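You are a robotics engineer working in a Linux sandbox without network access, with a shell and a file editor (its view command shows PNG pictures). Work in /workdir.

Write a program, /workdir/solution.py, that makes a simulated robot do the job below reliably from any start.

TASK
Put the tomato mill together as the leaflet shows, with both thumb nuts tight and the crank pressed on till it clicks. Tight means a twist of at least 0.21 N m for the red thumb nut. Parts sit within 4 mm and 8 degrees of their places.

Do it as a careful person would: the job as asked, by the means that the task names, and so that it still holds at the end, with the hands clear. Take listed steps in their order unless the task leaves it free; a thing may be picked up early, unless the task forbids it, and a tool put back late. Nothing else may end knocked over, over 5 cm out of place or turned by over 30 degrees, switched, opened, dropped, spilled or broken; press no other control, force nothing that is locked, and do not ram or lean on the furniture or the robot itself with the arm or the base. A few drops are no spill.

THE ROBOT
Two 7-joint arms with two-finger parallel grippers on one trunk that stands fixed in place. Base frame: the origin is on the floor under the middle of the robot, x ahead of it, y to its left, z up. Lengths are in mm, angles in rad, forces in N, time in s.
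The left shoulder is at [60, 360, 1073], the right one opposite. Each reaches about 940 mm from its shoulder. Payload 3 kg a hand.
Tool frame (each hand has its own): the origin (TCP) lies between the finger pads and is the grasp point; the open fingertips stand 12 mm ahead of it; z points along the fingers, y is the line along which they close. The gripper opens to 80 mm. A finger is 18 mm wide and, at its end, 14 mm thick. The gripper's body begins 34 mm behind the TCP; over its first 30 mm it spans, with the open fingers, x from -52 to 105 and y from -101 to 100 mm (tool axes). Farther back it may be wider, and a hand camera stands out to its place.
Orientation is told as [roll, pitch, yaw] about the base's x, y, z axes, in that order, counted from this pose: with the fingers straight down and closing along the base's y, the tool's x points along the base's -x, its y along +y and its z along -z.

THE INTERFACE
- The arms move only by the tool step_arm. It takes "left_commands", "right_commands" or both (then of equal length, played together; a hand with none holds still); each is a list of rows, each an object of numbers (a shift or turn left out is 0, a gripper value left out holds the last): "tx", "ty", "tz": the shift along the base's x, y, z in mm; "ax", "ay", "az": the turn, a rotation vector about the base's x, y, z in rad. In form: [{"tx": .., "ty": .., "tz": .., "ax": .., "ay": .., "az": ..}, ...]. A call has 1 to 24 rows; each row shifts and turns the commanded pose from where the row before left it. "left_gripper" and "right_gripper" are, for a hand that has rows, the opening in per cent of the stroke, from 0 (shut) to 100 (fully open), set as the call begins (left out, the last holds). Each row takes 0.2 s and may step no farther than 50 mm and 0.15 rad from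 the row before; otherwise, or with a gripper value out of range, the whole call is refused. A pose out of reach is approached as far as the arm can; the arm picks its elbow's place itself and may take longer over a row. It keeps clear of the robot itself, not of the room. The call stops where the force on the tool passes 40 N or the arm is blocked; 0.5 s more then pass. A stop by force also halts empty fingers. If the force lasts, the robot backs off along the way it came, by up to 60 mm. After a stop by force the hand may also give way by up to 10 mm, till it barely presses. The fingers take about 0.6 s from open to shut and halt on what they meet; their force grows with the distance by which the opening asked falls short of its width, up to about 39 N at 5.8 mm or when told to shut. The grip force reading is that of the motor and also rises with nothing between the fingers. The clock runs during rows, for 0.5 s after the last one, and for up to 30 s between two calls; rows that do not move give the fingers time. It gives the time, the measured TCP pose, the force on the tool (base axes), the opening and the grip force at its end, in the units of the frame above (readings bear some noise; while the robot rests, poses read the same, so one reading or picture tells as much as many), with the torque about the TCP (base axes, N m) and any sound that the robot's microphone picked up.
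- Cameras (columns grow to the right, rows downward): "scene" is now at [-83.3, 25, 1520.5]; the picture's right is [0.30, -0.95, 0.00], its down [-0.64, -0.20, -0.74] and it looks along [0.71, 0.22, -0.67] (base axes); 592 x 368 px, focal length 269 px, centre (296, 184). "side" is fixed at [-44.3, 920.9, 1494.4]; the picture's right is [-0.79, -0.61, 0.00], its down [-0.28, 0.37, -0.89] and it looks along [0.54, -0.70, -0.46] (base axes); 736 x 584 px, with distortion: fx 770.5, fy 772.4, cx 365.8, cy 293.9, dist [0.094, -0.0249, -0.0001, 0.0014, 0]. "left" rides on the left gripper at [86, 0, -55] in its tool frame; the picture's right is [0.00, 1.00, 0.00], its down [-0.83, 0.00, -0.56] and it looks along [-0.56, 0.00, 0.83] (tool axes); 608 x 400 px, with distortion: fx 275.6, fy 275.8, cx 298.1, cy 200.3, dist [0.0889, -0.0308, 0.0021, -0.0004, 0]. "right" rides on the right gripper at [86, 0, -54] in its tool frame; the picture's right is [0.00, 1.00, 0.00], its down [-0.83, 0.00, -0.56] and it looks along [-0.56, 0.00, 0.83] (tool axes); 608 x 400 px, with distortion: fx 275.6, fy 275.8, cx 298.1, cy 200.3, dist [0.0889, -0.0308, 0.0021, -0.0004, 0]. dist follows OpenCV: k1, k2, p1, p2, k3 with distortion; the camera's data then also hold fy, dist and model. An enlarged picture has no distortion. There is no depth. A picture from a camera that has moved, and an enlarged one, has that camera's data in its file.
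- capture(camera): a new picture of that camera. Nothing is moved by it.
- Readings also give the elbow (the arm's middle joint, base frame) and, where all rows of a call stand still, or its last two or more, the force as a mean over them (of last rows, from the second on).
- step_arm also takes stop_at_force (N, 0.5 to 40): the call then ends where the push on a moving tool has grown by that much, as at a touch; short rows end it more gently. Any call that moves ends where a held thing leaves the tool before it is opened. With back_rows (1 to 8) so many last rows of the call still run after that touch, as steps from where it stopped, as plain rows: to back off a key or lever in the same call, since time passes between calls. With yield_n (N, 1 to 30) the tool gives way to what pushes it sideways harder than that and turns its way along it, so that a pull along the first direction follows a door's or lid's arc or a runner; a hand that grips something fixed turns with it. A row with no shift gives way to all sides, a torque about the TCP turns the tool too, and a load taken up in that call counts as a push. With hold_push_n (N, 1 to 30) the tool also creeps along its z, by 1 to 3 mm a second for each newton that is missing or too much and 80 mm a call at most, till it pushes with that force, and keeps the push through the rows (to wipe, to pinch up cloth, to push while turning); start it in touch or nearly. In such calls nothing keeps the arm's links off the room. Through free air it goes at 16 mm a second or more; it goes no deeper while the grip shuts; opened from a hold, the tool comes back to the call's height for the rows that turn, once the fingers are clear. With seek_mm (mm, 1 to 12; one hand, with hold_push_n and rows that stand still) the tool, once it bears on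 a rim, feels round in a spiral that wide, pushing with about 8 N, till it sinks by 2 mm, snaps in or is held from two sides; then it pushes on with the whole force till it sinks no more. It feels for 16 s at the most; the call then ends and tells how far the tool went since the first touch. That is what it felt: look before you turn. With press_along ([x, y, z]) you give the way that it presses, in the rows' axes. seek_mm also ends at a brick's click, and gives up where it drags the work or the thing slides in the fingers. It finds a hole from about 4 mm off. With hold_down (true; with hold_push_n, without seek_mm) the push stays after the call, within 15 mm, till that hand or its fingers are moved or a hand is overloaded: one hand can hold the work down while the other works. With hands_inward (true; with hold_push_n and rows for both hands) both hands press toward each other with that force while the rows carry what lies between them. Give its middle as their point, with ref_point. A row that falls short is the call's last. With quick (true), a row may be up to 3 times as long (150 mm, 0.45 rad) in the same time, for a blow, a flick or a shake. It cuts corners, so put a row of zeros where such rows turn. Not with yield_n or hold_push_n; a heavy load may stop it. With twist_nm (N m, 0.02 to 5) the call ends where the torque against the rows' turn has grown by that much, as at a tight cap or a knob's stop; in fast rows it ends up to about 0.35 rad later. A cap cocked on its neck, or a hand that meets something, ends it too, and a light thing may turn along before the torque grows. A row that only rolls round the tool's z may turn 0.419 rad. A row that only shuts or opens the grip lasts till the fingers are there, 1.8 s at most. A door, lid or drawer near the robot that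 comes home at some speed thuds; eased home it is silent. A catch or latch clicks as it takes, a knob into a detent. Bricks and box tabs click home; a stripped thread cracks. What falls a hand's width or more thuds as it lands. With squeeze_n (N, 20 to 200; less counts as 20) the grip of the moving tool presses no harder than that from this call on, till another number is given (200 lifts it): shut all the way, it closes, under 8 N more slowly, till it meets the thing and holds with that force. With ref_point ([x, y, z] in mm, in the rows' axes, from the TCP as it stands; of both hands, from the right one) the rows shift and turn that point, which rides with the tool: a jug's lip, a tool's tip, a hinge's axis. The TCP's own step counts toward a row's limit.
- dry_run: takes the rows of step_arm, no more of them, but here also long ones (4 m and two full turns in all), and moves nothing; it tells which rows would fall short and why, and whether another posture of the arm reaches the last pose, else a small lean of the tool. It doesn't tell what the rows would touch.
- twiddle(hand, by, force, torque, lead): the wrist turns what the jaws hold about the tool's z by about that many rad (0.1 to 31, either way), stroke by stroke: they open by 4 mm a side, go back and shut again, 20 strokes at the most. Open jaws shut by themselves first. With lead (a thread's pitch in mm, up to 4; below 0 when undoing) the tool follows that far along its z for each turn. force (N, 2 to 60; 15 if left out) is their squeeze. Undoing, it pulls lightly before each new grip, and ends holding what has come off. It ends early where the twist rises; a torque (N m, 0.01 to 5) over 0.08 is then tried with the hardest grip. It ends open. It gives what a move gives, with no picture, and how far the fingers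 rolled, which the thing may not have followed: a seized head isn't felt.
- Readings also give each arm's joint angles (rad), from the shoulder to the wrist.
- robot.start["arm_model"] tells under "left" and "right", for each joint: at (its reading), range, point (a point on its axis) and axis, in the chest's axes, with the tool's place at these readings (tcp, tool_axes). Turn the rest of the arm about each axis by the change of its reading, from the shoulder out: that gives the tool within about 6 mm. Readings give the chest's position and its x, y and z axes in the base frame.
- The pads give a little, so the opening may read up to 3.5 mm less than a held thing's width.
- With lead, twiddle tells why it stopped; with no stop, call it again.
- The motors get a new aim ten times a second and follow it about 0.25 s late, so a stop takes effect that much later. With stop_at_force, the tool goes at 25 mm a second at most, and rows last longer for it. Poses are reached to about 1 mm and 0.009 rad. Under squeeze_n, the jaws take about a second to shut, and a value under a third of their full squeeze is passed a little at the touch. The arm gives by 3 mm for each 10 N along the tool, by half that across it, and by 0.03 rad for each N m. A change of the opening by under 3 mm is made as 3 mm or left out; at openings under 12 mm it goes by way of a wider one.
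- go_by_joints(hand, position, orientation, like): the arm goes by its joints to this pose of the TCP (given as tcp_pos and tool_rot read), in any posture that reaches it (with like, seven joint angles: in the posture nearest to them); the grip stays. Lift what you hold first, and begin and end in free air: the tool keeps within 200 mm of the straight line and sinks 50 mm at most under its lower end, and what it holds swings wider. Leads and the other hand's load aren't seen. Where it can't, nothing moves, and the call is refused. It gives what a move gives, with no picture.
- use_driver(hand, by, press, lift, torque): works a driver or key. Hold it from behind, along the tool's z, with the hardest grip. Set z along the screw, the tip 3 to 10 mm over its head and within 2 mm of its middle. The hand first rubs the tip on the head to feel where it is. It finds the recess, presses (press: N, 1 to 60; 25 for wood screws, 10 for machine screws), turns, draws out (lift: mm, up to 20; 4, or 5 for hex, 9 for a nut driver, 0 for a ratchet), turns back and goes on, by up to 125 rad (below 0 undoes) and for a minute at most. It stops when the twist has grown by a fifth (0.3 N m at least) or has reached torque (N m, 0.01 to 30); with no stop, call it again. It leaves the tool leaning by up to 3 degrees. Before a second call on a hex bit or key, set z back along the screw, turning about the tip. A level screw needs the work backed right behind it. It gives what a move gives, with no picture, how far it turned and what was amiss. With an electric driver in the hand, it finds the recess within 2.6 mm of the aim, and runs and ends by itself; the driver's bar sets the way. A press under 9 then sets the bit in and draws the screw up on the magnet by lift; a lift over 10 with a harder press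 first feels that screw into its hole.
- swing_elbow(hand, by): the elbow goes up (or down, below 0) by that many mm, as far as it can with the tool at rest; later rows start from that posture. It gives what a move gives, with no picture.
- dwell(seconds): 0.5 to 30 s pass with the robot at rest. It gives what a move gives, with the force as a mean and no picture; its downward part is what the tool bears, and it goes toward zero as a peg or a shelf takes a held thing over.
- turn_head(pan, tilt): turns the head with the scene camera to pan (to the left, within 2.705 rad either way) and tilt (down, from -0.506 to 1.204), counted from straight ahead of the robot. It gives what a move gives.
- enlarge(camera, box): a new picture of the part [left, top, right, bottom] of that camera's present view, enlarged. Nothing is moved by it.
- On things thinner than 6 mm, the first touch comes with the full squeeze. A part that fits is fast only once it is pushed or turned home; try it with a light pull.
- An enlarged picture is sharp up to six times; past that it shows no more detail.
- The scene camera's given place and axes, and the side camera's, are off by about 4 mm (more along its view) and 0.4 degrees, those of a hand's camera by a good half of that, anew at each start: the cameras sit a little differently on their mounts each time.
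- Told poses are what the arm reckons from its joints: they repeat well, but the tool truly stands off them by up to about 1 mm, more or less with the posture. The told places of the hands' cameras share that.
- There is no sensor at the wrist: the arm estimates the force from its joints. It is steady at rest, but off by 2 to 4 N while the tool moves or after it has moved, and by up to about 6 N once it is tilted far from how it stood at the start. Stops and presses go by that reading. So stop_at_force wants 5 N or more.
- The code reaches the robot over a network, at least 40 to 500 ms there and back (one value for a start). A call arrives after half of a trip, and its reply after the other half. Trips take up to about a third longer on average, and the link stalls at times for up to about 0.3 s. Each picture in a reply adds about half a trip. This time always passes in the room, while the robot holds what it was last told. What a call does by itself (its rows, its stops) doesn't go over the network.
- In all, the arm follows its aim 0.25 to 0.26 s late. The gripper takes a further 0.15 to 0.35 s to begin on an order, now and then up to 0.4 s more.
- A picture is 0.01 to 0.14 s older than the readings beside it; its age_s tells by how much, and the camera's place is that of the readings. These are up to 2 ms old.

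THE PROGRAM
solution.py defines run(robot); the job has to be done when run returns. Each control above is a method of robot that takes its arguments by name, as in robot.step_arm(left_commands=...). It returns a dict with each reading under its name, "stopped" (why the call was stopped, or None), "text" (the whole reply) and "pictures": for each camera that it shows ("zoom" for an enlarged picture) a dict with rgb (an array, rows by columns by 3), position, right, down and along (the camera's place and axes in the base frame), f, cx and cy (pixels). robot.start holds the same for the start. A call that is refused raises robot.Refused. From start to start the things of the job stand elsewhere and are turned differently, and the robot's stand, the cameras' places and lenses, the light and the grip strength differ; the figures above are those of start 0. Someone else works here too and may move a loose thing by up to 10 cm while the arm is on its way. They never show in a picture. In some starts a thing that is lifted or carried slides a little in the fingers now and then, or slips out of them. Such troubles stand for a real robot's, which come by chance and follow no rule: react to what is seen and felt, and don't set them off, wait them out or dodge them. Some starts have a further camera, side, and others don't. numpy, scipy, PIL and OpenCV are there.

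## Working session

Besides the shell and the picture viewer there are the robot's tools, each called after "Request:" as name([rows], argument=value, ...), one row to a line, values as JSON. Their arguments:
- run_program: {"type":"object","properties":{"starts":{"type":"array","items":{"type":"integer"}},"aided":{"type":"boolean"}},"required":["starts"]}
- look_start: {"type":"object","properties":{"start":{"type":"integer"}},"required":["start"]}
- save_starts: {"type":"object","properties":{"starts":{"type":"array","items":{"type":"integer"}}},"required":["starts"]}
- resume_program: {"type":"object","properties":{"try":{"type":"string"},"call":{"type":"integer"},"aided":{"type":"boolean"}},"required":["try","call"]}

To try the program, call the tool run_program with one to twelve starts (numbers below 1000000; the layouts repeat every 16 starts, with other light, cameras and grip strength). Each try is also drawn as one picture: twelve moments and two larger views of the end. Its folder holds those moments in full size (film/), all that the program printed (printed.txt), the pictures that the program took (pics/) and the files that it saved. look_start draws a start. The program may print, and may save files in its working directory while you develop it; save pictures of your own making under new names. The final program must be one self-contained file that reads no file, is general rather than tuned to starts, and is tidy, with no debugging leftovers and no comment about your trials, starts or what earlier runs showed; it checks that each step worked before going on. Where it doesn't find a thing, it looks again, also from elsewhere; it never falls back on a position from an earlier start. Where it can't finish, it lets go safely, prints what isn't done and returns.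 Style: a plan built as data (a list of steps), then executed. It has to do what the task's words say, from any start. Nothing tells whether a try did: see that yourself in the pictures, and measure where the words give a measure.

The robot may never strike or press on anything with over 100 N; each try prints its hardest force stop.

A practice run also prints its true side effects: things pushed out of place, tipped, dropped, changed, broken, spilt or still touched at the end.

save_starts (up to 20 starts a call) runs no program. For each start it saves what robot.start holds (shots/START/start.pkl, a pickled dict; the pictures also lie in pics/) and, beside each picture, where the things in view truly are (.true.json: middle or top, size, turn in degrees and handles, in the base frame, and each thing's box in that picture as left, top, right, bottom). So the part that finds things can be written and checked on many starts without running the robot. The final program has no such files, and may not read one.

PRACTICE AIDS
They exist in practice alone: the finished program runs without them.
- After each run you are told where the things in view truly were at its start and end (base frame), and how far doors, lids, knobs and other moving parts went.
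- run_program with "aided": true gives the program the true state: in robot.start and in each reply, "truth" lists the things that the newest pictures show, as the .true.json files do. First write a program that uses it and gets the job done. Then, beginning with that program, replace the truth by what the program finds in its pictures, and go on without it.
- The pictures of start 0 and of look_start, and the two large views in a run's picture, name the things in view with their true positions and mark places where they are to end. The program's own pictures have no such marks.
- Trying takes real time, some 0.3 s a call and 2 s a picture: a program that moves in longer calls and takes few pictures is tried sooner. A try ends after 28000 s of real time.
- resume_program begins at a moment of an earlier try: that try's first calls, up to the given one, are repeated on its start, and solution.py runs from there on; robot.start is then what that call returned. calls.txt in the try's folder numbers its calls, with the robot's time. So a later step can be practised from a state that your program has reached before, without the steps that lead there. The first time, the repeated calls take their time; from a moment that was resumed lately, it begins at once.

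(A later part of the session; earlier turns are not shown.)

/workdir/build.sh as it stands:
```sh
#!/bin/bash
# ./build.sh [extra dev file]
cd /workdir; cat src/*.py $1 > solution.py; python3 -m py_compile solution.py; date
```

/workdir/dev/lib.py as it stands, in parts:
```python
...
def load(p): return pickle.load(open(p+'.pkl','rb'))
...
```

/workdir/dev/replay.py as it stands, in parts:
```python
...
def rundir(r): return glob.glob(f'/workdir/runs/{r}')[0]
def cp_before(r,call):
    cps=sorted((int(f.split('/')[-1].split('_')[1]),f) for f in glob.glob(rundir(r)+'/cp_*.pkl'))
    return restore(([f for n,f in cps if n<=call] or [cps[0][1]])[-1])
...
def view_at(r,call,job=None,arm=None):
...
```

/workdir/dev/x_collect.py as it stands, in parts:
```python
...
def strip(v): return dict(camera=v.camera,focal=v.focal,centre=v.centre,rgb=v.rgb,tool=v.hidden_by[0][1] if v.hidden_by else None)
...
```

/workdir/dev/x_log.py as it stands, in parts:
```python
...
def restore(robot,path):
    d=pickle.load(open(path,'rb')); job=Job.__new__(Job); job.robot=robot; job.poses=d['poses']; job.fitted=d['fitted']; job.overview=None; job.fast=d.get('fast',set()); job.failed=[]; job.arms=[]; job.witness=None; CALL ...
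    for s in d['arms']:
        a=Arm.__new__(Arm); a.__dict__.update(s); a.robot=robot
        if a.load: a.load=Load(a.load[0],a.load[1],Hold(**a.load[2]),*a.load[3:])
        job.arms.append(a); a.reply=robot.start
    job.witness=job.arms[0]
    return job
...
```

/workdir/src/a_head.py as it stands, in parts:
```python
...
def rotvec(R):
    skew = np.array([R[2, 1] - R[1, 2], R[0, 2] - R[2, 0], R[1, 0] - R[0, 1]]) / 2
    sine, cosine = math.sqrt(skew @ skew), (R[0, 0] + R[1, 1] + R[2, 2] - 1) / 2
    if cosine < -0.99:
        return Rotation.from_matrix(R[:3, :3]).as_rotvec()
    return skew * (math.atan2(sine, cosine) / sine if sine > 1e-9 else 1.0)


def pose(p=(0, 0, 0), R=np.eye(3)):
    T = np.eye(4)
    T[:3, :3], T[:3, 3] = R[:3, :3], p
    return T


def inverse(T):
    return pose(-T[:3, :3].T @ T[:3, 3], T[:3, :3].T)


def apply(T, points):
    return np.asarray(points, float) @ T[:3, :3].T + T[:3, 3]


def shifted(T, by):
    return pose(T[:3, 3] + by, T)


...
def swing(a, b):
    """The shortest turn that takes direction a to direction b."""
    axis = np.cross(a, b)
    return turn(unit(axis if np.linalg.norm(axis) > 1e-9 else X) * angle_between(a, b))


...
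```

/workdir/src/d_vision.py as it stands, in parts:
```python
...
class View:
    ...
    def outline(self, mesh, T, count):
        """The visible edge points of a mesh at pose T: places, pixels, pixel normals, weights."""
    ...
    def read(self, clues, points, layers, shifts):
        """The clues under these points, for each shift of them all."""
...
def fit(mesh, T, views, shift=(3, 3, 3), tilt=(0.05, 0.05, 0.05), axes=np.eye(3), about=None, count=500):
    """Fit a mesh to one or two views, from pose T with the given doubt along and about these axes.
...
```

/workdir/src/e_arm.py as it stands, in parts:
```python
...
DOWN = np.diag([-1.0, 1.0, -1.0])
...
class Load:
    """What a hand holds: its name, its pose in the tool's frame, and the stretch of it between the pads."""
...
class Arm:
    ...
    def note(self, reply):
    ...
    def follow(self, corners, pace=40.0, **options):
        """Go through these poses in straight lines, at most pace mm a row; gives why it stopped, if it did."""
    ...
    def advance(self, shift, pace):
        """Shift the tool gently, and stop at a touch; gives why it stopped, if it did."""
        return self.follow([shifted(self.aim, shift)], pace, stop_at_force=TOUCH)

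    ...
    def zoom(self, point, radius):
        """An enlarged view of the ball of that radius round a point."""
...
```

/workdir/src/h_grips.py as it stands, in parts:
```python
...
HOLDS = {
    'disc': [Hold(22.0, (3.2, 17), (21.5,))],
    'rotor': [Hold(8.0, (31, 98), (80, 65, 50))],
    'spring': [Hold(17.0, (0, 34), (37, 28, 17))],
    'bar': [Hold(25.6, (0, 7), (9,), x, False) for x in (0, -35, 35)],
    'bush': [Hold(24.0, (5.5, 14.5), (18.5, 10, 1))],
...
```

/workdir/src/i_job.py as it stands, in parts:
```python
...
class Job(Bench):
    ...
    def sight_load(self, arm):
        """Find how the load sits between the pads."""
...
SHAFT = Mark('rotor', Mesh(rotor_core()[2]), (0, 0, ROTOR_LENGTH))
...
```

View /tmp/a.png

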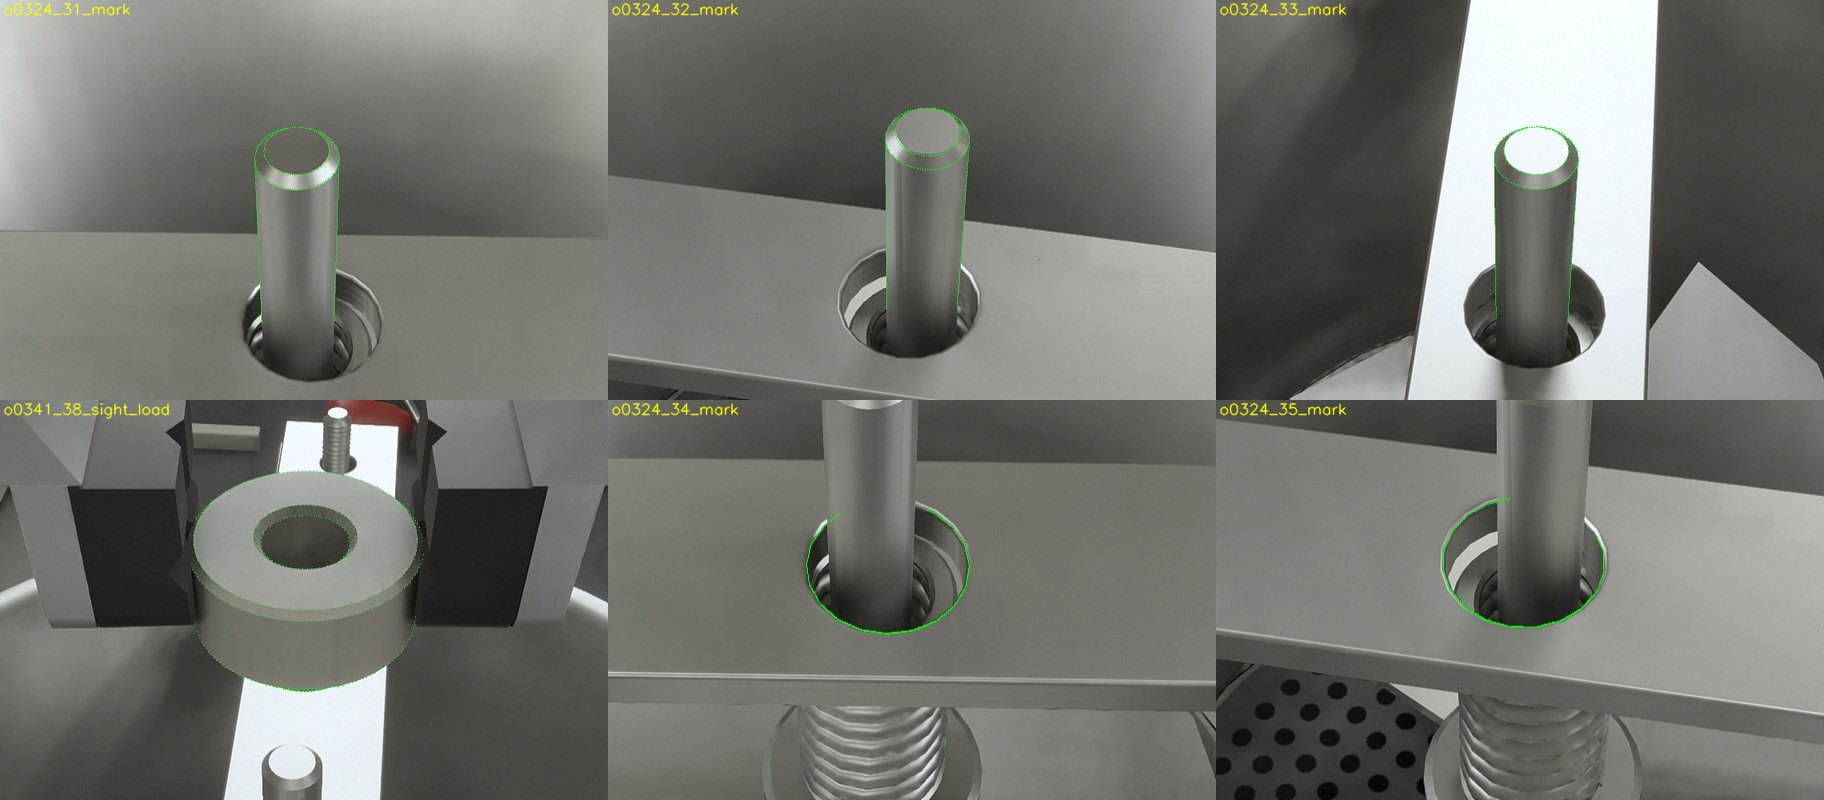

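```bash
cd /workdir && cat dev/replay.py dev/lib.py; sed -n 1,260p src/d_vision.py
```

```text
exec(open('/workdir/dev/lib.py').read())
import re
def rundir(r): return glob.glob(f'/workdir/runs/{r}')[0]
def cp_before(r,call):
    cps=sorted((int(f.split('/')[-1].split('_')[1]),f) for f in glob.glob(rundir(r)+'/cp_*.pkl'))
    return restore(([f for n,f in cps if n<=call] or [cps[0][1]])[-1])
def zoommap(r):
    pics=sorted(int(f.split('/')[-1][:-10]) for f in glob.glob(rundir(r)+'/pics/*_zoom.json'))
    calls=[int(l.split()[0]) for l in open(rundir(r)+'/calls.txt') if l.strip().endswith('enlarge')]
    return dict(zip(calls,pics))
def zooms(r): return sorted(zoommap(r))
def view_at(r,call,job=None,arm=None):
    d=rundir(r); job=job or cp_before(r,call)
    n=zoommap(r)[call]; p=json.load(open(f'{d}/pics/{n:03d}_zoom.json')); p['rgb']=cv2.imread(f'{d}/pics/{n:03d}_zoom.png')[:,:,::-1]
    last={}
    for l in open(d+'/all.txt'):
        w=l.split()
        if int(w[0])>call: break
        m=re.search(r'\} (\[.*?\]) ',l); last[w[2]]=(np.array(eval(m.group(1))),float(l.split(' gap ')[1].split()[0]))
    best=None
    for a in job.arms:
        if a.name not in last: continue
        tool=told_camera(p)@inverse(a.told_mount); e=np.linalg.norm(tool[:3,3]-last[a.name][0])
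        if best is None or e<best[0]: best=(e,a,tool)
    _,a,tool=best
    v=View(p,tool,a.mount,[(Mesh(*finger_solids(last[a.name][1])),tool)]); v.arm=a; v.call=call
    return v
def id_case(r,call,name):
    job=cp_before(r,call); z=[c for c in zooms(r) if c<=call][-2:]
    vs=[view_at(r,c,job) for c in z]
    for v in vs: v.hidden_by=v.hand+job.solids(name)
    return job,vs
def show(T): return f"{T[:3,3].round(1)} tilt {math.degrees(angle_between(T[:3,2],Z)):.1f} yaw {math.degrees(math.atan2(T[1,0],T[0,0])):.1f}"
import glob,pickle,time,sys,os,json
import numpy as np
np.set_printoptions(precision=2,suppress=True,linewidth=200)
for _f in sorted(glob.glob('/workdir/src/*.py')):
    exec(compile(open(_f).read(),_f,'exec'),globals())
def load(p): return pickle.load(open(p+'.pkl','rb'))
def draw(view,things,count=1200,col=(0,255,0),rot=True,scale=1):
    im=view.rgb.copy()
    if scale!=1: im=cv2.resize(im,None,fx=scale,fy=scale,interpolation=cv2.INTER_CUBIC)
    for m,T in things:
        _,px,_,w=view.outline(m,T,count)
        for p,ww in zip(px,w):
            q=np.rint((p+0.5)*scale-0.5).astype(int)
            im[q[1],q[0]]=col if ww==1 else (0,200,255)
    return im[::-1,::-1].copy() if rot else im
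def sheet(ims,cols=3,path='/tmp/a.png',labels=None):
    h=max(i.shape[0] for i in ims); w=max(i.shape[1] for i in ims)
    W=np.zeros((h*((len(ims)+cols-1)//cols),w*cols,3),np.uint8)
    for k,i in enumerate(ims):
        i=np.ascontiguousarray(i)
        if labels: cv2.putText(i,str(labels[k]),(3,14),0,0.45,(255,255,0),1,cv2.LINE_AA)
        W[h*(k//cols):h*(k//cols)+i.shape[0],w*(k%cols):w*(k%cols)+i.shape[1]]=i
    cv2.imwrite(path,W[:,:,::-1])
def tri(obs):
    """obs: (view,(u,v) in the 180-degree turned picture)"""
    A=np.zeros((3,3));b=np.zeros(3);rs=[]
    for v,p in obs:
        p=v.size-1-np.array(p,float)
        r=unit(v.camera[:3,:3]@np.r_[(p-v.centre)/v.focal,1]); M=np.eye(3)-np.outer(r,r); A+=M;b+=M@v.eye;rs.append((M,v.eye))
    P=np.linalg.solve(A,b); return P,[round(float(np.linalg.norm(M@(P-e))),2) for M,e in rs]
def mkview(d):
    v=View.__new__(View); v.camera=d['camera']; v.focal=d['focal']; v.centre=d['centre']; v.rgb=d['rgb']; v.size=np.array(v.rgb.shape[1::-1]); v.maps={}
    v.hidden_by=[(Mesh(*finger_solids(80)),d['tool'])] if d.get('tool') is not None else []
    v.hand=v.masked=v.hidden_by; v.tool=d.get('tool')
    return v
def dataset(s):
    d=load(f'/workdir/data/{s}'); return {k:(mkview(v) if k!='truth' else v) for k,v in d.items()}
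def tname(t): return t['name'].split()[-1]
def restore(path,robot=None):
    d=pickle.load(open(path,'rb')); job=Job.__new__(Job); job.robot=robot; job.poses=d['poses']; job.fitted=d['fitted']; job.overview=None; job.fast=d.get('fast',set()); job.failed=[]; job.arms=[]; job.witness=None
    for s in d['arms']:
        a=Arm.__new__(Arm); a.__dict__.update(s); a.robot=robot
        if a.load: a.load=Load(a.load[0],a.load[1],Hold(**a.load[2]),*a.load[3:])
        job.arms.append(a)
    return job
def desc(T): return f"{T[:3,3].round(0)} lean {math.degrees(angle_between(T[:3,2],-Z)):.0f}{'u' if T[2,0]>0.05 else 'd' if T[2,0]<-0.05 else ''} yaw {math.degrees(math.atan2(-T[1,0],-T[0,0])):.0f}"
# ---------------------------------------------------------------- pictures

SURE = 0.36  # the share of a thing's outline that the pictures have to bear out


def told_camera(picture):
    u, _, v = np.linalg.svd(np.array([picture[k] for k in ('right', 'down', 'along')], float).T)
    return pose(picture['position'], u @ v)


class View:
    """An enlarged picture with its pinhole camera and the edge and colour maps drawn from it."""

    def __init__(self, picture, tool, mount, hand):
        self.tool, self.camera = tool, tool @ mount
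        self.hand, self.hidden_by, self.masked = hand, hand, hand
        self.focal = float(picture['f'])
        self.centre = np.array([picture['cx'], picture['cy']], float) - 0.5
        self.rgb = np.ascontiguousarray(picture['rgb'], np.uint8)
        self.size = np.array(self.rgb.shape[1::-1])
        self.maps = {}

    @property
    def eye(self):
        return self.camera[:3, 3]

    def project(self, points):
        local = apply(inverse(self.camera), points)
        depth = np.maximum(local[..., 2], 1.0)
        return local[..., :2] / depth[..., None] * self.focal + self.centre, depth

    def inside(self, pixels, margin=3):
        return np.all((pixels >= margin) & (pixels < self.size - 1 - margin), axis=-1)

    def tones(self):
        """Brightness on a square-root scale, and redness."""
        if 'tones' not in self.maps:
            rgb = self.rgb.astype(np.float32)
            r, g, b = cv2.split(cv2.GaussianBlur(rgb, (0, 0), 0.8))
            redness = (r - (g + b) / 2) / (r + g + b + 25)
            self.maps['tones'] = np.sqrt(rgb.mean(2) + 10), redness - np.median(redness).clip(-0.05, 0.05)
        return self.maps['tones']

    def slopes(self, blur):
        """Edge vectors, in units of the picture's own grain."""
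        if blur not in self.maps:
            best = None
            for tone, least in zip(self.tones(), (0.02, 0.004)):
                smooth = cv2.GaussianBlur(tone, (0, 0), blur)
                g = cv2.merge([cv2.Scharr(smooth, -1, 1, 0), cv2.Scharr(smooth, -1, 0, 1)]) / 32
                size = cv2.magnitude(g[..., 0].copy(), g[..., 1].copy())
                grain = max(1.6 * float(np.percentile(size[::3, ::3], 35)), least / blur)
                g, size = g / grain, size / grain
                best = (g, size) if best is None else (np.where((size > best[1])[..., None], g, best[0]), None)
            self.maps[blur] = best[0]
        return self.maps[blur]

    def looks(self, paint, scale):
        """Where the picture shows that kind of surface, at scale pixels to the mm."""
        redness = self.tones()[1]
        if paint == RIBBED:
            busy = np.linalg.norm(self.slopes(1.0), axis=2) > 3
            return (redness < 0.15) & (cv2.blur(busy.astype(np.float32), (round(4 * scale) + 1,) * 2) > 0.4)
        return redness > 0.08 if paint == RED else redness < 0.15

    def clues(self, within, place):
        """A stack of maps that leave known things out: edges nearby for eight directions, then red."""
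        slack = max(1, round(within * self.focal / np.linalg.norm(place - self.eye)))
        known = np.zeros(self.rgb.shape[:2], np.uint8)
        for mesh, T in self.masked:
            pixels, depth = self.project(apply(T, mesh.verts))
            for corners in np.rint(pixels[mesh.faces[depth[mesh.faces].min(1) > 5]]).astype(np.int32):
                cv2.fillConvexPoly(known, corners, 1)
        free = 1 - cv2.dilate(known, np.ones((5, 5), np.uint8))
        free[[0, -1]] = free[:, [0, -1]] = 0
        g = self.slopes(1.0 if slack < 5 else 2.0)
        power = (g * g).sum(2) + 1e-6
        disc = cv2.getStructuringElement(cv2.MORPH_ELLIPSE, (2 * slack + 1,) * 2)
        layers = []
        for a in np.arange(8) * math.pi / 8:
            share = np.square(g[..., 0] * math.cos(a) + g[..., 1] * math.sin(a)) / power
            near = cv2.dilate(free * power / (power + 16) * np.square(np.square(share)), disc)
            near = cv2.blur(near, (slack | 1,) * 2)
            layers.append(near - 0.8 * cv2.blur(near, (10 * slack + 11,) * 2))
        layers.append(((self.tones()[1] - 0.07) / 0.1).clip(0, 1))
        return (np.stack(layers) * free).astype(np.float32)

    def covered(self, points, things, slack=0.6):
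        """Which of the points lie behind one of the (mesh, pose) things."""
        pixels, depth = self.project(points)
        hidden = np.zeros(len(points), bool)
        if not len(points):
            return hidden
        low, high = pixels.min(0), pixels.max(0)
        for mesh, T in things:
            eye = apply(inverse(T), self.eye)
            front = np.einsum('ij,ij->i', mesh.normals, eye - mesh.middles) > 0
            uv, z = self.project(apply(T, mesh.verts))
            tri = mesh.faces[front]
            lo, hi = uv[tri].min(1), uv[tri].max(1)
            near = np.all((hi >= low) & (lo <= high), 1) & (z[tri].min(1) > 5)
            tri, lo, hi = tri[near], lo[near], hi[near]
            i, k = np.nonzero((pixels[:, :1] >= lo[:, 0]) & (pixels[:, :1] <= hi[:, 0])
                              & (pixels[:, 1:] >= lo[:, 1]) & (pixels[:, 1:] <= hi[:, 1]))
            d = uv[tri[k]] - pixels[i, None]
            e, f = np.roll(d, -1, 1), np.roll(d, -2, 1)
            share = e[..., 0] * f[..., 1] - e[..., 1] * f[..., 0]
            share /= np.minimum(share.sum(1, keepdims=True), -1e-9)
            nearness = (share / z[tri[k]]).sum(1)
            hidden[i[(share.min(1) > 0) & (nearness * (depth[i] - slack) > 1)]] = True
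        return hidden

    def outline(self, mesh, T, count):
        """The visible edge points of a mesh at pose T: places, pixels, pixel normals, weights."""
        points, runs, contour = mesh.outline(apply(inverse(T), self.eye), count)
        points, runs = apply(T, points), runs @ T[:3, :3].T
        pixels = self.project(points)[0]
        along = unit(self.project(points + 0.1 * runs)[0] - pixels)
        keep = self.inside(pixels)
        keep[keep] = ~self.covered(points[keep], [(mesh, T)] + self.hidden_by)
        normals = np.c_[-along[:, 1], along[:, 0]]
        return points[keep], pixels[keep], normals[keep], np.where(contour, 1.0, 0.5)[keep]

    def patches(self, mesh, T, count, others=()):
        """Points on the visible faces of a mesh at pose T, and their paint."""
        points, faces = mesh.surface(count)
        facing = np.einsum('ij,ij->i', mesh.normals[faces], unit(apply(inverse(T), self.eye) - points)) > 0.3
        points, paints = apply(T, points[facing]), mesh.paint[faces[facing]]
        seen = ~self.covered(points, [(mesh, T), *others])
        return points[seen], paints[seen]

    def probes(self, mesh, T):
        """Where to read the clues for a mesh at pose T: points, the layer for each, and weights."""
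        points, runs, contour = mesh.outline(apply(inverse(T), self.eye), 120)
        points, runs = apply(T, points), runs @ T[:3, :3].T
        seen = ~self.covered(points, [(mesh, T)])
        along = (self.project(points + 0.1 * runs)[0] - self.project(points)[0])[seen]
        layers = np.rint(np.arctan2(along[:, 0], -along[:, 1]) * 8 / math.pi).astype(int) % 8
        weights = np.where(contour, 1.0, 0.6)[seen]
        patches, paints = self.patches(mesh, T, 40)
        red = paints == RED
        colours = np.where(red, 0.4 / max(red.sum(), 1), -0.4 / max((~red).sum(), 4))
        return (np.r_[points[seen], patches], np.r_[layers, np.full(len(red), 8)],
                np.r_[weights / weights.sum(), colours])

    def read(self, clues, points, layers, shifts):
        """The clues under these points, for each shift of them all."""
        lens = np.array([[self.focal, 0, self.centre[0] + 0.5], [0, self.focal, self.centre[1] + 0.5], [0, 0, 1]])
        to_pixels = self.camera[:3, :3] @ lens.T
        a, b = ((points - self.eye) @ to_pixels).T.astype('f4'), (shifts @ to_pixels).T.astype('f4')
        near = 1 / np.maximum(a[2] + b[2][:, None], 1)
        u, v = (((a[k] + b[k][:, None]) * near).clip(0, self.size[k] - 1).astype(np.int32) for k in (0, 1))
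        return clues.take((layers * self.size[1] + v) * self.size[0] + u)

    def edge_strength(self, pixels, normals, offsets, blur):
        """For each point, how much of an edge lies across its normal at each offset (0 to 1)."""
        at = (pixels[:, None] + offsets[None, :, None] * normals[:, None]).astype(np.float32)
        g = cv2.remap(self.slopes(blur), at, None, cv2.INTER_LINEAR)
        across = np.abs(np.einsum('ijk,ik->ij', g, normals))
        size = np.linalg.norm(g, axis=2) + 1e-6
        ridge = ndimage.maximum_filter1d(across, 2 * int(round(1.5 * blur / (offsets[1] - offsets[0]))) + 1, axis=1)
        return across ** 2 / (across ** 2 + 9) * (across / size) ** 8 * (across / (ridge + 1e-6)) ** 4


def scan(mesh, turns, spots, views, slack):
    """Try a mesh resting on each spot in each turn; gives (score, pose) for the best tries, best first."""
    centre = spots.mean(0)
    stacks = [v.clues(slack, centre) for v in views]
    found = []
    for R in turns:
        lift = max(-(mesh.verts @ R[2]).min(), 0.0)
        T = pose(centre - flat(R @ mesh.middle) + lift * Z, R)
        probes = [v.probes(mesh, T) for v in views]
        shifts = spots - centre
        for stride, keep in ((7, max(50, len(spots) // 25)), (1, 12)):
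            scores = sum(v.read(stack, points[::stride], layers[::stride], shifts) @ weights[::stride]
                         for v, stack, (points, layers, weights) in zip(views, stacks, probes)) / len(views)
            best = np.argsort(-scores)[:keep]
            shifts, scores = shifts[best], scores[best]
        found += [(float(score), shifted(T, shift)) for score, shift in zip(scores, shifts)]
    return sorted(found, key=lambda hit: -hit[0])


def distinct(hits, mesh, apart, count, angle=math.pi):
    """The best of the hits that lie apart from each other, in place or in lean."""
    kept = []
    for score, T in hits:
        if len(kept) < count and all(np.linalg.norm(apply(T, mesh.middle) - apply(K, mesh.middle)) > apart
                                     or angle_between(T[:3, 2], K[:3, 2]) > angle for _, K in kept):
            kept.append((score, T))
    return kept


def grid(centre, half, pitch, heights=(0,)):
    xs, ys = (np.arange(-h, h + 0.1, pitch) for h in np.broadcast_to(half, 2))
    return centre + np.stack(np.meshgrid(xs, ys, heights), -1).reshape(-1, 3)


def nudged(T, step, about):
    """Pose T turned by step[3:] about a point and shifted by step[:3]."""
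    R = turn(step[3:])
    return pose(about + step[:3] + R @ (T[:3, 3] - about), R @ T[:3, :3])


def edge_terms(view, mesh, T, about, reach, count):
    """Edge profiles across the outline, and how a nudge of the pose moves each point along them."""
    points, pixels, normals, weights = view.outline(mesh, T, count)
    if len(points) < 5:
        return None
    pull = np.stack([np.einsum('ij,ij->i', view.project(points + 0.1 * d)[0] - pixels, normals) * 10
                     for d in (X, Y, Z)], 1)
    span = max(3.0, reach * np.linalg.norm(pull, axis=1).mean())
    blur = 1.0 if span < 14 else 2.0
    offsets = np.linspace(-span, span, 2 * int(min(span / 0.5 / blur, 40)) + 1)
    return dict(jac=np.c_[pull, np.cross(points - about, pull)], offsets=offsets, weights=weights, blur=blur,
                strength=view.edge_strength(pixels, normals, offsets, blur))


def settle(terms, stiffness, rest, step, widths):
    """Slide the outline onto the nearest strong edges, looking ever more narrowly."""
    for width in widths:
        A, b = stiffness.copy(), stiffness @ rest
        for t in terms:
            sigma = max(width * t['offsets'][-1], 0.9 * t['blur'])
            miss = t['offsets'] - (t['jac'] @ step)[:, None]
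            vote = t['strength'] * np.exp(-0.5 * (miss / sigma) ** 2)
            total = vote.sum(1)
            trust = t['weights'] * total / (total + 0.4 / (t['offsets'][1] - t['offsets'][0])) / (2 * sigma) ** 2
            A += t['jac'].T @ (t['jac'] * trust[:, None])
            b += t['jac'].T @ (trust * (vote @ t['offsets']) / (total + 1e-9))
        step = np.linalg.solve(A, b)
    return step


def support(terms, steps, slack=1.0):
    """The share of the outline that lies on edges after each of these nudges."""
    got, total = np.zeros(len(steps)), 1e-9
    for t in terms:
        pitch, n = t['offsets'][1] - t['offsets'][0], len(t['offsets'])
        wide = ndimage.maximum_filter1d(t['strength'], 2 * int(round(slack / pitch)) + 1, axis=1)
        k = np.rint(t['jac'] @ steps.T / pitch).astype(int) + n // 2
        got += t['weights'] @ (np.take_along_axis(wide, k.clip(0, n - 1), 1) * ((k >= 0) & (k < n)))
        total += t['weights'].sum()
    return got / total


def fit(mesh, T, views, shift=(3, 3, 3), tilt=(0.05, 0.05, 0.05), axes=np.eye(3), about=None, count=500):
    """Fit a mesh to one or two views, from pose T with the given doubt along and about these axes.

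    Two lines of sight may miss each other a little. Gives the pose and the share of its outline that is borne out."""
    doubt = np.r_[shift, tilt, 0.4].astype(float)
    frame = block_diag(axes[:3, :3], axes[:3, :3], 1)
    stiffness = frame @ np.diag(doubt ** -2) @ frame.T
    pivot = mesh.middle if about is None else np.asarray(about, float)
    between = unit(np.cross(apply(T, pivot) - views[0].eye, views[-1].eye - views[0].eye))
    start, skew, random = T, 0.0, np.random.default_rng(0)
    reach = min(2 * max(shift) + max(tilt) * mesh.radius, 14.0)
    for stage, share in enumerate((1.0, 0.45, 0.2, 0.0)):
        centre, terms = apply(T, pivot), []
        for view, side in zip(views, (between, -between)):
```

```bash
cd /workdir && sed -n 260,360p src/d_vision.py; cat > /tmp/t1.py <<'E'
exec(open('/workdir/dev/replay.py').read())
import re
for r in sorted(glob.glob('/workdir/runs/030_*')):
    r=r.split('/')[-1]; step=None; top=None; last=None
    L=open(rundir(r)+'/log.txt').read().splitlines()
    for i,l in enumerate(L):
        n=int(l[1:].split(']')[0])
        if ' STEP ' in l: step=l.split('STEP ')[1]; top=None
        if 'TOP rotor' in l: top=np.array([float(x) for x in l.split('[')[2].split(']')[0].split()])
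        if 'sight_load' in l and top is not None and n!=last:
            last=n; job=cp_before(r,n); v=view_at(r,n,job); T=job.poses['rotor']; T=shifted(T,top-apply(T,SHAFT.top))
            v.hidden_by=v.hand
            k=len(v.outline(SHAFT.mesh,T,200)[0])
            nxt=' | '.join(x.split('] ',1)[1].strip()[:62] for x in L[i+3:i+5])
            if k<10: print(r,step,'not in view',nxt[-70:]); continue
            seen,sure=fit(SHAFT.mesh,T,[v],(1.5,1.5,0.05),(0.003,)*3,about=SHAFT.top)
            d=apply(seen,SHAFT.top)-top
            print(r[-2:],step,k,f'{sure:.2f}','d tool',d@v.tool[:3,:3],nxt)
E
timeout 500 python3 -u /tmp/t1.py
```

```text
        for view, side in zip(views, (between, -between)):
            t = edge_terms(view, mesh, shifted(T, skew * side), centre, reach * share, count)
            terms += [{**t, 'jac': np.c_[t['jac'], t['jac'][:, :3] @ side]}] if t else []
        if not terms:
            return T, 0.0
        if not share:
            break
        rest = np.r_[apply(start, pivot) - centre, rotvec(start[:3, :3] @ T[:3, :3].T), -skew]
        trials = np.zeros((1, 7))
        for spread in (1.0, 0.45, 0.2)[:3 - stage]:
            noise = random.normal(size=(500, 7)) * doubt * spread * share @ frame.T
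            trials = np.r_[trials, trials[random.integers(len(trials), size=500)] + noise]
            slack = max(1.0, 0.12 * spread * terms[0]['offsets'][-1])
            trials = trials[np.argsort(-support(terms, trials, slack))[:5]]
        steps = np.array([settle(terms, stiffness, rest, s, (0.1, 0.06, 0.03, 0.02, 0.0, 0.0))
                          for s in np.r_[trials[:3], np.zeros((1, 7))]])
        cost = np.einsum('ij,jk,ik->i', steps - rest, stiffness, steps - rest)
        step = steps[np.argmax(support(terms, steps) - 0.002 * cost)]
        T, skew = nudged(T, step[:6], centre), skew + step[6]
    seen = sum(len(t['weights']) for t in terms)
    return T, float(support(terms, np.zeros((1, 7)))[0]) * min(1.0, seen / (0.12 * count))


def paint_agrees(mesh, T, views):
    """How much of a mesh looks as its paint should, from 0 to 1; as glare may spoil a view, the best one counts."""
    def agreement(view):
        points, paints = view.patches(mesh, T, 200, view.hidden_by)
        pixels, depths = view.project(points)
        shares = [1.0]
        for paint in set(paints):
            u, v = np.rint(pixels[view.inside(pixels) & (paints == paint)]).astype(int).T
            if len(u) > 12:
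                shares.append(view.looks(paint, view.focal / depths.mean())[v, u].mean() / (0.7 if paint else 0.9))
        return min(shares)

    return max(map(agreement, views))


def best_spin(kind, T, views):
    """Pose T turned about its own z to where the views show what stands out from the thing's round core."""
    def merit(R):
        total = 0.0
        for view, clues in zip(views, stacks):
            points, layers, weights = view.probes(TRIMMINGS[kind], T @ pose(R=R))
            seen = ~view.covered(points, [(ROUND_CORES[kind], T)])
            total += view.read(clues, points[seen], layers[seen], np.zeros((1, 3)))[0] @ weights[seen]
        return total

    stacks = [view.clues(3.0, T[:3, 3]) for view in views]
    return T @ pose(R=max(spins(np.eye(3), 120), key=merit))


def refine(kind, T, views, doubt=1.5):
    """Fit a thing from a nearly right pose, and stand it straight if it nearly is. Gives the pose and how sure it is."""
    mesh = MESHES[kind]
    swivel = min(0.15, 3 * doubt / mesh.radius)
    lean = 0.01 if kind == 'bar' else swivel
    T, sure = fit(mesh, T, views, (doubt,) * 3, (lean, lean, swivel), about=(0, 0, mesh.middle[2]))
    if kind not in ROUND_CORES and angle_between(T[:3, 2], Z) < min(0.1, 2 / mesh.radius):
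        T = nudged(T, np.r_[0, 0, 0, rotvec(swing(T[:3, 2], Z))], apply(T, mesh.middle))
        T, sure = fit(mesh, T, views, (0.7,) * 3, (1e-4, 1e-4, swivel / 3))
    return T, sure * paint_agrees(mesh, T, views)


def identify(kind, guess, views, trust):
    """The pose of a thing that lies anyhow near a guessed pose, from close views, and how sure it is.

    Any other pose has to be surer than the guessed one by trust."""
    mesh = MESHES[kind]
    core = ROUND_CORES.get(kind, mesh)
    under = np.r_[apply(guess, core.middle)[:2], apply(guess, mesh.verts)[:, 2].min()]
    spots = grid(under, 18, 2.4, np.arange(-18, 19, 3))
    hits = distinct(scan(core, WAYS_OF_LYING[kind], spots, views, 1.8), core, 5, 5, 0.25)
    if core is mesh:
        tries = [refine(kind, T, views) for _, T in hits]
    else:
        T = max((fit(core, T, views, (1.5,) * 3, (0.06,) * 3) for _, T in hits), key=lambda t: t[1])[0]
        tries = [refine(kind, best_spin(kind, T, views), views)]
    expected, best = refine(kind, guess, views), max(tries, key=lambda t: t[1])
    return best if best[1] > expected[1] + trust * (expected[1] > SURE) else expected


def fit_camera(mount, T, views, finger_views):
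    """Fit the camera's place on the hand together with the bowl's pose, to views of the bowl and of the fingers."""
    bowl, fingers = MESHES['bowl'], Mesh(*finger_solids(STROKE))
    stiffness = np.diag(np.array([5] * 3 + [0.05] * 3 + [1.5] * 3 + [0.006] * 3, float) ** -2)
    for reach in (4.0, 2.5, 1.5, 0.0):
        terms, centre = [], apply(T, bowl.middle)
        for view in views + finger_views:
            view.camera, on_bowl = view.tool @ mount, view in views
            thing = (bowl, T, centre, reach) if on_bowl else (fingers, view.tool, centre, reach / 8)
            t = edge_terms(view, *thing, 1200 if on_bowl else 500)
            if t:
                pull, R = t['jac'][:, :3], view.tool[:3, :3]
                moment = t['jac'][:, 3:] + np.cross(centre - view.tool[:3, 3], pull)
                terms.append({**t, 'jac': np.c_[t['jac'] * on_bowl, -pull @ R, -moment @ R]})
        step = settle(terms, stiffness, np.zeros(12), np.zeros(12), (0.4, 0.3, 0.2, 0.15, 0.1, 0.05, 0.0, 0.0, 0.0))
        T, mount = nudged(T, step[:6], centre), nudged(mount, step[6:], np.zeros(3))
    return mount, T


16 spring 81 0.73 d tool [ 0.64  0.43 -0.05] release spring [  0.7  -0.1 100.3] tilt 0.3 yaw 119.4 F [1.2 0 | STEP spring
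16 bar 200 0.03 d tool [0.39 2.62 0.  ] release bar [  0.7   0.6 134.8] tilt 0.4 yaw 179.5 F [ 0.  -1. | STEP bar
16 bush 86 0.70 d tool [ 0.14  0.17 -0.  ] release bush [ -0.2   0.2 135. ] tilt 0.3 yaw 60.6 F [-0.5  1. | STEP bush
16 crank 200 0.04 d tool [-0.66  0.18 -0.  ] release crank [ -0.5   0.1 154.2] tilt 0.3 yaw 0.3 F [ 0.1 -0. | * step_arm ['hold_push_n'] right [716.7, -4.9, 919.3] F [-3.7,
17 spring 83 0.81 d tool [-0.21  0.29 -0.  ] * step_arm ['stop_at_force'] left [681.4, -23.8, 957.9] F [1.2 | * step_arm ['hold_push_n', 'seek_mm'] left [684.6, -23.7, 958.
17 spring 82 0.85 d tool [ 0.11  0.33 -0.  ] release spring [  0.3   0.4 100.3] tilt 0.2 yaw -14.8 F [ 1.9  | STEP spring
17 bar 200 0.02 d tool [0.73 0.65 0.  ] release bar [  0.3  -0.  135.2] tilt 0.0 yaw 179.5 F [ 0.5 -1. | STEP bar
17 bush 77 0.74 d tool [0.15 0.41 0.  ] * step_arm ['stop_at_force'] left [681.0, -21.4, 913.4] F [-0. | * step_arm ['hold_push_n', 'seek_mm'] left [678.8, -18.4, 907.
17 crank 200 0.02 d tool [ 0.23  1.82 -0.  ] * step_arm ['stop_at_force'] right [693.0, -15.9, 921.5] F [0. | release crank [ -1.   -0.3 153.9] tilt 0.3 yaw -0.1 F [ 0.9 -1
030_start18 spring not in view e spring [ -1.9   1.1 101.7] tilt 0.1 yaw 179.6 F [-0.2  | STEP spring
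18 bar 200 0.03 d tool [-0.62  1.19  0.01] release bar [  0.4   0.1 135.9] tilt 0.4 yaw 0.1 F [-1.5 -0.2  | STEP bar
18 bush 78 0.79 d tool [-0.1   0.39 -0.  ] release bush [ -0.5   0.9 135.5] tilt 0.3 yaw 90.3 F [-1.1 -0. | STEP bush
18 crank 200 0.06 d tool [ 0.69 -0.05 -0.  ] release crank [ -1.2   1.1 154.2] tilt 0.0 yaw 0.1 F [-0.1  1. | * step_arm ['hold_push_n'] right [651.5, -35.1, 919.7] F [-6.3
19 spring 98 0.82 d tool [-0.04  0.12 -0.01] release spring [ -3.3   0.  103.8] tilt 0.5 yaw 89.9 F [2.  1. | STEP spring
19 bar 200 0.05 d tool [1.74 0.7  0.02] release bar [ -0.2  -0.1 136.8] tilt 0.3 yaw 179.7 F [-1.4 -1. | STEP bar
19 bush 78 0.81 d tool [ 0.08  0.49 -0.  ] * step_arm ['stop_at_force'] left [532.4, 29.5, 941.1] F [0.1, | * step_arm ['hold_push_n', 'seek_mm'] left [534.9, 29.6, 941.1
19 bush 48 0.80 d tool [-0.31  0.22  0.  ] * step_arm ['stop_at_force'] left [531.9, 29.9, 940.1] F [1.0, | * step_arm ['hold_push_n', 'seek_mm'] left [535.2, 29.1, 940.0
19 bush 66 0.83 d tool [0.16 0.28 0.  ] * step_arm ['stop_at_force'] left [532.4, 29.4, 940.7] F [1.3, | * step_arm ['hold_push_n', 'seek_mm'] left [535.9, 29.1, 941.0
19 bush 54 0.82 d tool [-0.26  0.47  0.01] * step_arm ['stop_at_force'] left [532.3, 30.1, 940.2] F [0.8, | * step_arm ['hold_push_n', 'seek_mm'] left [535.4, 30.0, 940.1
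19 bush 62 0.83 d tool [-0.14  0.35  0.  ] * step_arm ['stop_at_force'] left [531.6, 30.1, 913.4] F [1.9, | * step_arm ['hold_push_n', 'seek_mm'] left [527.5, 33.8, 908.8
19 crank 200 0.04 d tool [0.6  0.86 0.01] release crank [ -1.1  -0.2 154.6] tilt 0.3 yaw -0.6 F [-1.5 -0 | * step_arm ['hold_push_n'] right [530.2, 35.9, 918.4] F [-4.7,
20 spring 92 0.75 d tool [-0.14  0.26  0.  ] release spring [  0.9  -0.9 101. ] tilt 0.1 yaw 0.2 F [0.1 0.1 | STEP spring
20 bar 200 0.05 d tool [1.21 0.89 0.  ] release bar [ -0.    0.3 134.8] tilt 0.3 yaw 179.8 F [-1.4 -1. | STEP bar
20 bush 82 0.78 d tool [0.08 0.02 0.  ] * step_arm ['stop_at_force'] left [729.7, 30.8, 908.0] F [1.1, | release bush [ -0.7   0.5 135.7] tilt 0.1 yaw 15.3 F [1.1 0.4 
20 crank 200 0.05 d tool [-0.43  2.01  0.01] * step_arm ['stop_at_force'] right [727.7, 30.7, 920.5] F [-2. | release crank [  0.6  -1.3 153.5] tilt 0.3 yaw 0.2 F [-2.  -0.
21 spring 83 0.63 d tool [-0.44  0.06 -0.03] * step_arm ['stop_at_force'] left [569.6, -76.8, 956.2] F [-0. | * step_arm ['hold_push_n', 'seek_mm'] left [570.2, -79.2, 956.
21 spring 90 0.71 d tool [-0.05  0.21 -0.01] release spring [  0.7  -1.9 102.9] tilt 0.1 yaw -165.2 F [0.3  | STEP spring
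21 bar 200 0.03 d tool [1.3  1.32 0.15] release bar [  0.2  -0.4 135. ] tilt 0.3 yaw -0.1 F [-0.4  1.6 | STEP bar
21 bush 63 0.64 d tool [-0.11  0.12  0.  ] release bush [  0.1  -1.6 135.2] tilt 0.2 yaw 165.0 F [-1.1  0 | STEP bush
21 crank 200 0.30 d tool [-0.21 -0.35 -0.03] release crank [  2.   -1.4 152.8] tilt 0.2 yaw -0.5 F [-1.3  2 | * step_arm ['hold_push_n'] right [574.9, -75.0, 914.7] F [-4.7
22 spring 88 0.76 d tool [-0.06  0.11 -0.  ] release spring [  0.3  -1.8 101. ] tilt 0.3 yaw 29.8 F [-2.3 - | STEP spring
22 bar 200 0.02 d tool [-0.43 -0.49  0.  ] release bar [ -0.5  -0.2 135.2] tilt 0.2 yaw -179.6 F [-0.1 -1 | STEP bar
22 bush 76 0.63 d tool [-0.11 -0.03  0.  ] release bush [ -0.2  -0.4 135. ] tilt 0.1 yaw 164.5 F [-1.2 -0 | STEP bush
22 crank 200 0.04 d tool [-3.41 -1.58  0.01] release crank [ -0.2  -2.1 153.3] tilt 0.1 yaw 0.2 F [-0.5 -0. | * step_arm ['hold_push_n'] right [579.2, -18.4, 921.4] F [-5.8
23 spring 85 0.83 d tool [0.09 0.11 0.  ] release spring [  0.4  -1.  100.1] tilt 0.1 yaw -120.0 F [ 0.5 | STEP spring
23 bar 200 0.05 d tool [-1.88  1.75  0.01] release bar [  0.    0.2 135.9] tilt 0.3 yaw -179.9 F [1.8 0.9 | STEP bar
23 bush 78 0.66 d tool [ 0.01 -0.04  0.  ] * step_arm ['stop_at_force'] left [521.3, 11.0, 914.2] F [0.7, | * step_arm ['hold_push_n', 'seek_mm'] left [517.1, 12.8, 910.7
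23 bush 80 0.71 d tool [-0.11 -0.41  0.  ] * step_arm ['stop_at_force'] left [520.7, 11.4, 913.9] F [1.4, | * step_arm ['hold_push_n', 'seek_mm'] left [521.3, 8.5, 909.3]
23 crank 200 0.05 d tool [ 3.83 -0.83 -0.01] release crank [  0.3  -0.1 153.4] tilt 0.2 yaw 0.6 F [2.  0.4  | * step_arm ['hold_push_n'] right [522.1, 9.5, 920.4] F [-0.6, 
```

```bash
cd /workdir && cat > /tmp/x.py <<'E'
def _run(robot):
    job=restore(robot,'/workdir/runs/030_start19/cp_304_bush.pkl'); arm=job.arms[0]
    r=robot.step_arm(left_commands=[{}]); [a.note(r) for a in job.arms]; arm.aim=arm.tool
    del job.poses['bush']
    arm.load=Load('bush',inverse(pose(20*Z,DOWN)),HOLDS['bush'][0],-Z)
    job.sight_load(arm); job.sight_load(arm); print('load',arm.load.pose[:3,3],np.degrees(rotvec(swing(-Z,arm.load.pose[:3,2]))))
    top=np.array([532.13,30.74,920.64]); T=job.poses['rotor']
    held=arm.tool@arm.load.pose; R=swing(held[:3,2],Z)@held[:3,:3]
    rng=np.random.default_rng(1)
    for k in range(26):
        arm.follow([pose(top+22*Z,R)@inverse(arm.load.pose)],8.0)
        v=arm.zoom(top,14); v.hidden_by=v.hand
        seen,sure=fit(SHAFT.mesh,shifted(T,top-apply(T,SHAFT.top)),[v],(1.5,1.5,0.05),(0.003,)*3,about=SHAFT.top)
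        top=apply(seen,SHAFT.top)
        a=rng.uniform(0,6.283); off=np.array([math.cos(a),math.sin(a),0])*rng.uniform(0.2,1.8)
        arm.follow([pose(top+off+2.0*Z,R)@inverse(arm.load.pose)],4.0)
        e0=(arm.tool@arm.load.pose)[:3,3]-top
        st=arm.advance(-6*Z,2.0); e1=(arm.tool@arm.load.pose)[:3,3]-top
        print(k,f'{sure:.2f}',top,'e0',e0,'e1',e1,'STOP' if st else 'in')
        arm.follow([shifted(arm.aim,8*Z)],4.0)
E
cat dev/x_log.py /tmp/x.py > /tmp/y.py; ./build.sh /tmp/y.py
```

```text
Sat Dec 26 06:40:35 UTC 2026
```

Request:
resume_program(try="030_start19", call=342)

```text
start 19: the program ran to its end; ended at 845 s after 133 calls; force stops 0; side effects: mill bush is still touched; picture: runs/031_start19/film.png
truly, at the start (base frame, mm): tomato mill bowl middle [501.0, 30.0, 829.0], turned -90.0 degrees; sieve disc middle [392.0, 287.0, 763.0], turned -122.0 degrees; mill rotor middle [679.0, 307.0, 793.0], turned -160.0 degrees; short spring middle [399.0, 407.0, 771.0], turned 75.0 degrees; cross bar middle [595.0, -270.0, 764.0], turned -90.0 degrees; bearing bush middle [650.0, 392.0, 761.0], turned -4.0 degrees; red thumb nut middle [422.0, -316.0, 762.0], turned -127.0 degrees; red thumb nut middle [541.0, -182.0, 762.0], turned -54.0 degrees; mill crank middle [532.0, -351.0, 767.0], turned 109.0 degrees; grey prep board middle [495.0, 30.0, 754.0], turned -90.0 degrees; leaflet middle [790.0, -213.0, 873.0], turned -90.0 degrees
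truly, at the end (base frame, mm): tomato mill bowl middle [501.0, 30.0, 829.0], turned -90.0 degrees; sieve disc middle [530.0, 31.0, 825.0], turned -15.0 degrees; mill rotor middle [530.0, 31.0, 871.0], turned -90.0 degrees; short spring middle [531.0, 30.0, 871.0], turned 81.0 degrees; cross bar middle [530.0, 30.0, 891.0], turned -90.0 degrees; bearing bush middle [532.0, 29.0, 936.0], turned -29.0 degrees; red thumb nut middle [422.0, -316.0, 762.0], turned -127.0 degrees; red thumb nut middle [541.0, -182.0, 762.0], turned -54.0 degrees; mill crank middle [532.0, -351.0, 767.0], turned 109.0 degrees; grey prep board middle [495.0, 30.0, 754.0], turned -90.0 degrees; leaflet middle [790.0, -213.0, 873.0], turned -90.0 degrees
load [ 0.84  0.11 19.57] [0.49 0.01 0.  ]
0 0.87 [532.6   30.61 920.65] e0 [-1.83  0.22  2.48] e1 [-1.93  0.22 -3.92] in
1 0.86 [532.63  30.58 920.66] e0 [0.93 1.05 2.47] e1 [1.33 0.95 0.77] STOP
2 0.86 [532.61  31.1  920.67] e0 [-0.63  0.62  2.16] e1 [-1.03  1.16 -4.34] in
3 0.88 [532.53  30.91 920.68] e0 [ 0.25 -0.89  2.25] e1 [ 0.45 -1.09  0.65] STOP
4 0.87 [532.53  30.7  920.69] e0 [-0.08  0.41  2.24] e1 [-0.58  0.51 -4.76] in
5 0.89 [532.51  30.7  920.7 ] e0 [ 0.34 -1.09  2.53] e1 [ 0.44 -1.09  0.83] STOP
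6 0.88 [532.66  31.06 920.7 ] e0 [-0.49  1.75  2.23] e1 [-0.89  1.55 -4.17] in
7 0.89 [532.62  31.04 920.71] e0 [-0.55  0.67  2.02] e1 [-0.79  0.97 -3.88] in
8 0.89 [532.64  30.91 920.72] e0 [-0.07  0.83  2.91] e1 [0.59 0.3  0.81] STOP
9 0.89 [532.72  30.57 920.73] e0 [-0.44  1.79  2.  ] e1 [-0.58  1.78 -4.2 ] in
10 0.91 [532.61  30.95 920.73] e0 [-0.33 -0.09  1.69] e1 [-0.66  0.3  -4.21] in
11 0.89 [532.68  30.91 920.74] e0 [-2.2   0.23  1.78] e1 [-2.24  0.45 -4.02] in
12 0.89 [532.46  30.98 920.75] e0 [ 0.51 -0.22  2.48] e1 [ 0.8  -0.32  0.68] STOP
13 0.89 [532.57  30.96 920.76] e0 [-0.92  0.53  1.38] e1 [-0.86  0.37 -4.72] in
14 0.88 [532.49  30.92 920.76] e0 [0.96 2.17 1.97] e1 [1.06 1.47 0.67] STOP
15 0.88 [532.65  30.8  920.77] e0 [-0.19  0.43  2.26] e1 [ 0.01  0.53 -3.74] in
16 0.90 [532.66  30.77 920.78] e0 [-0.89 -0.44  2.65] e1 [-0.79 -0.64  0.35] STOP
17 0.89 [532.5   30.68 920.79] e0 [-1.57 -0.97  2.14] e1 [-1.27 -1.17  0.44] STOP
18 0.89 [532.66  30.74 920.8 ] e0 [0.78 0.96 2.03] e1 [1.08 0.38 0.63] STOP
19 0.90 [532.71  30.8  920.81] e0 [-0.4   0.21  1.92] e1 [-0.7   0.53 -4.28] in
20 0.90 [532.7   30.83 920.81] e0 [-0.89 -0.82  2.41] e1 [-1.59 -1.3  -4.59] in
21 0.89 [532.7   30.81 920.82] e0 [-0.99 -0.4   2.51] e1 [-0.89 -0.08 -4.29] in
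22 0.89 [532.67  30.76 920.83] e0 [ 0.34 -1.17  2.4 ] e1 [ 0.64 -1.47  0.7 ] STOP
23 0.89 [532.62  30.52 920.84] e0 [-1.59  0.17  2.4 ] e1 [-1.39  0.07 -4.1 ] in
24 0.89 [532.69  30.63 920.85] e0 [1.04 0.86 1.99] e1 [1.34 0.76 0.59] STOP
25 0.90 [532.55  30.51 920.86] e0 [-0.58 -0.99  2.37] e1 [-0.48 -1.23  0.67] STOP
end cpu 3 MB 114
```

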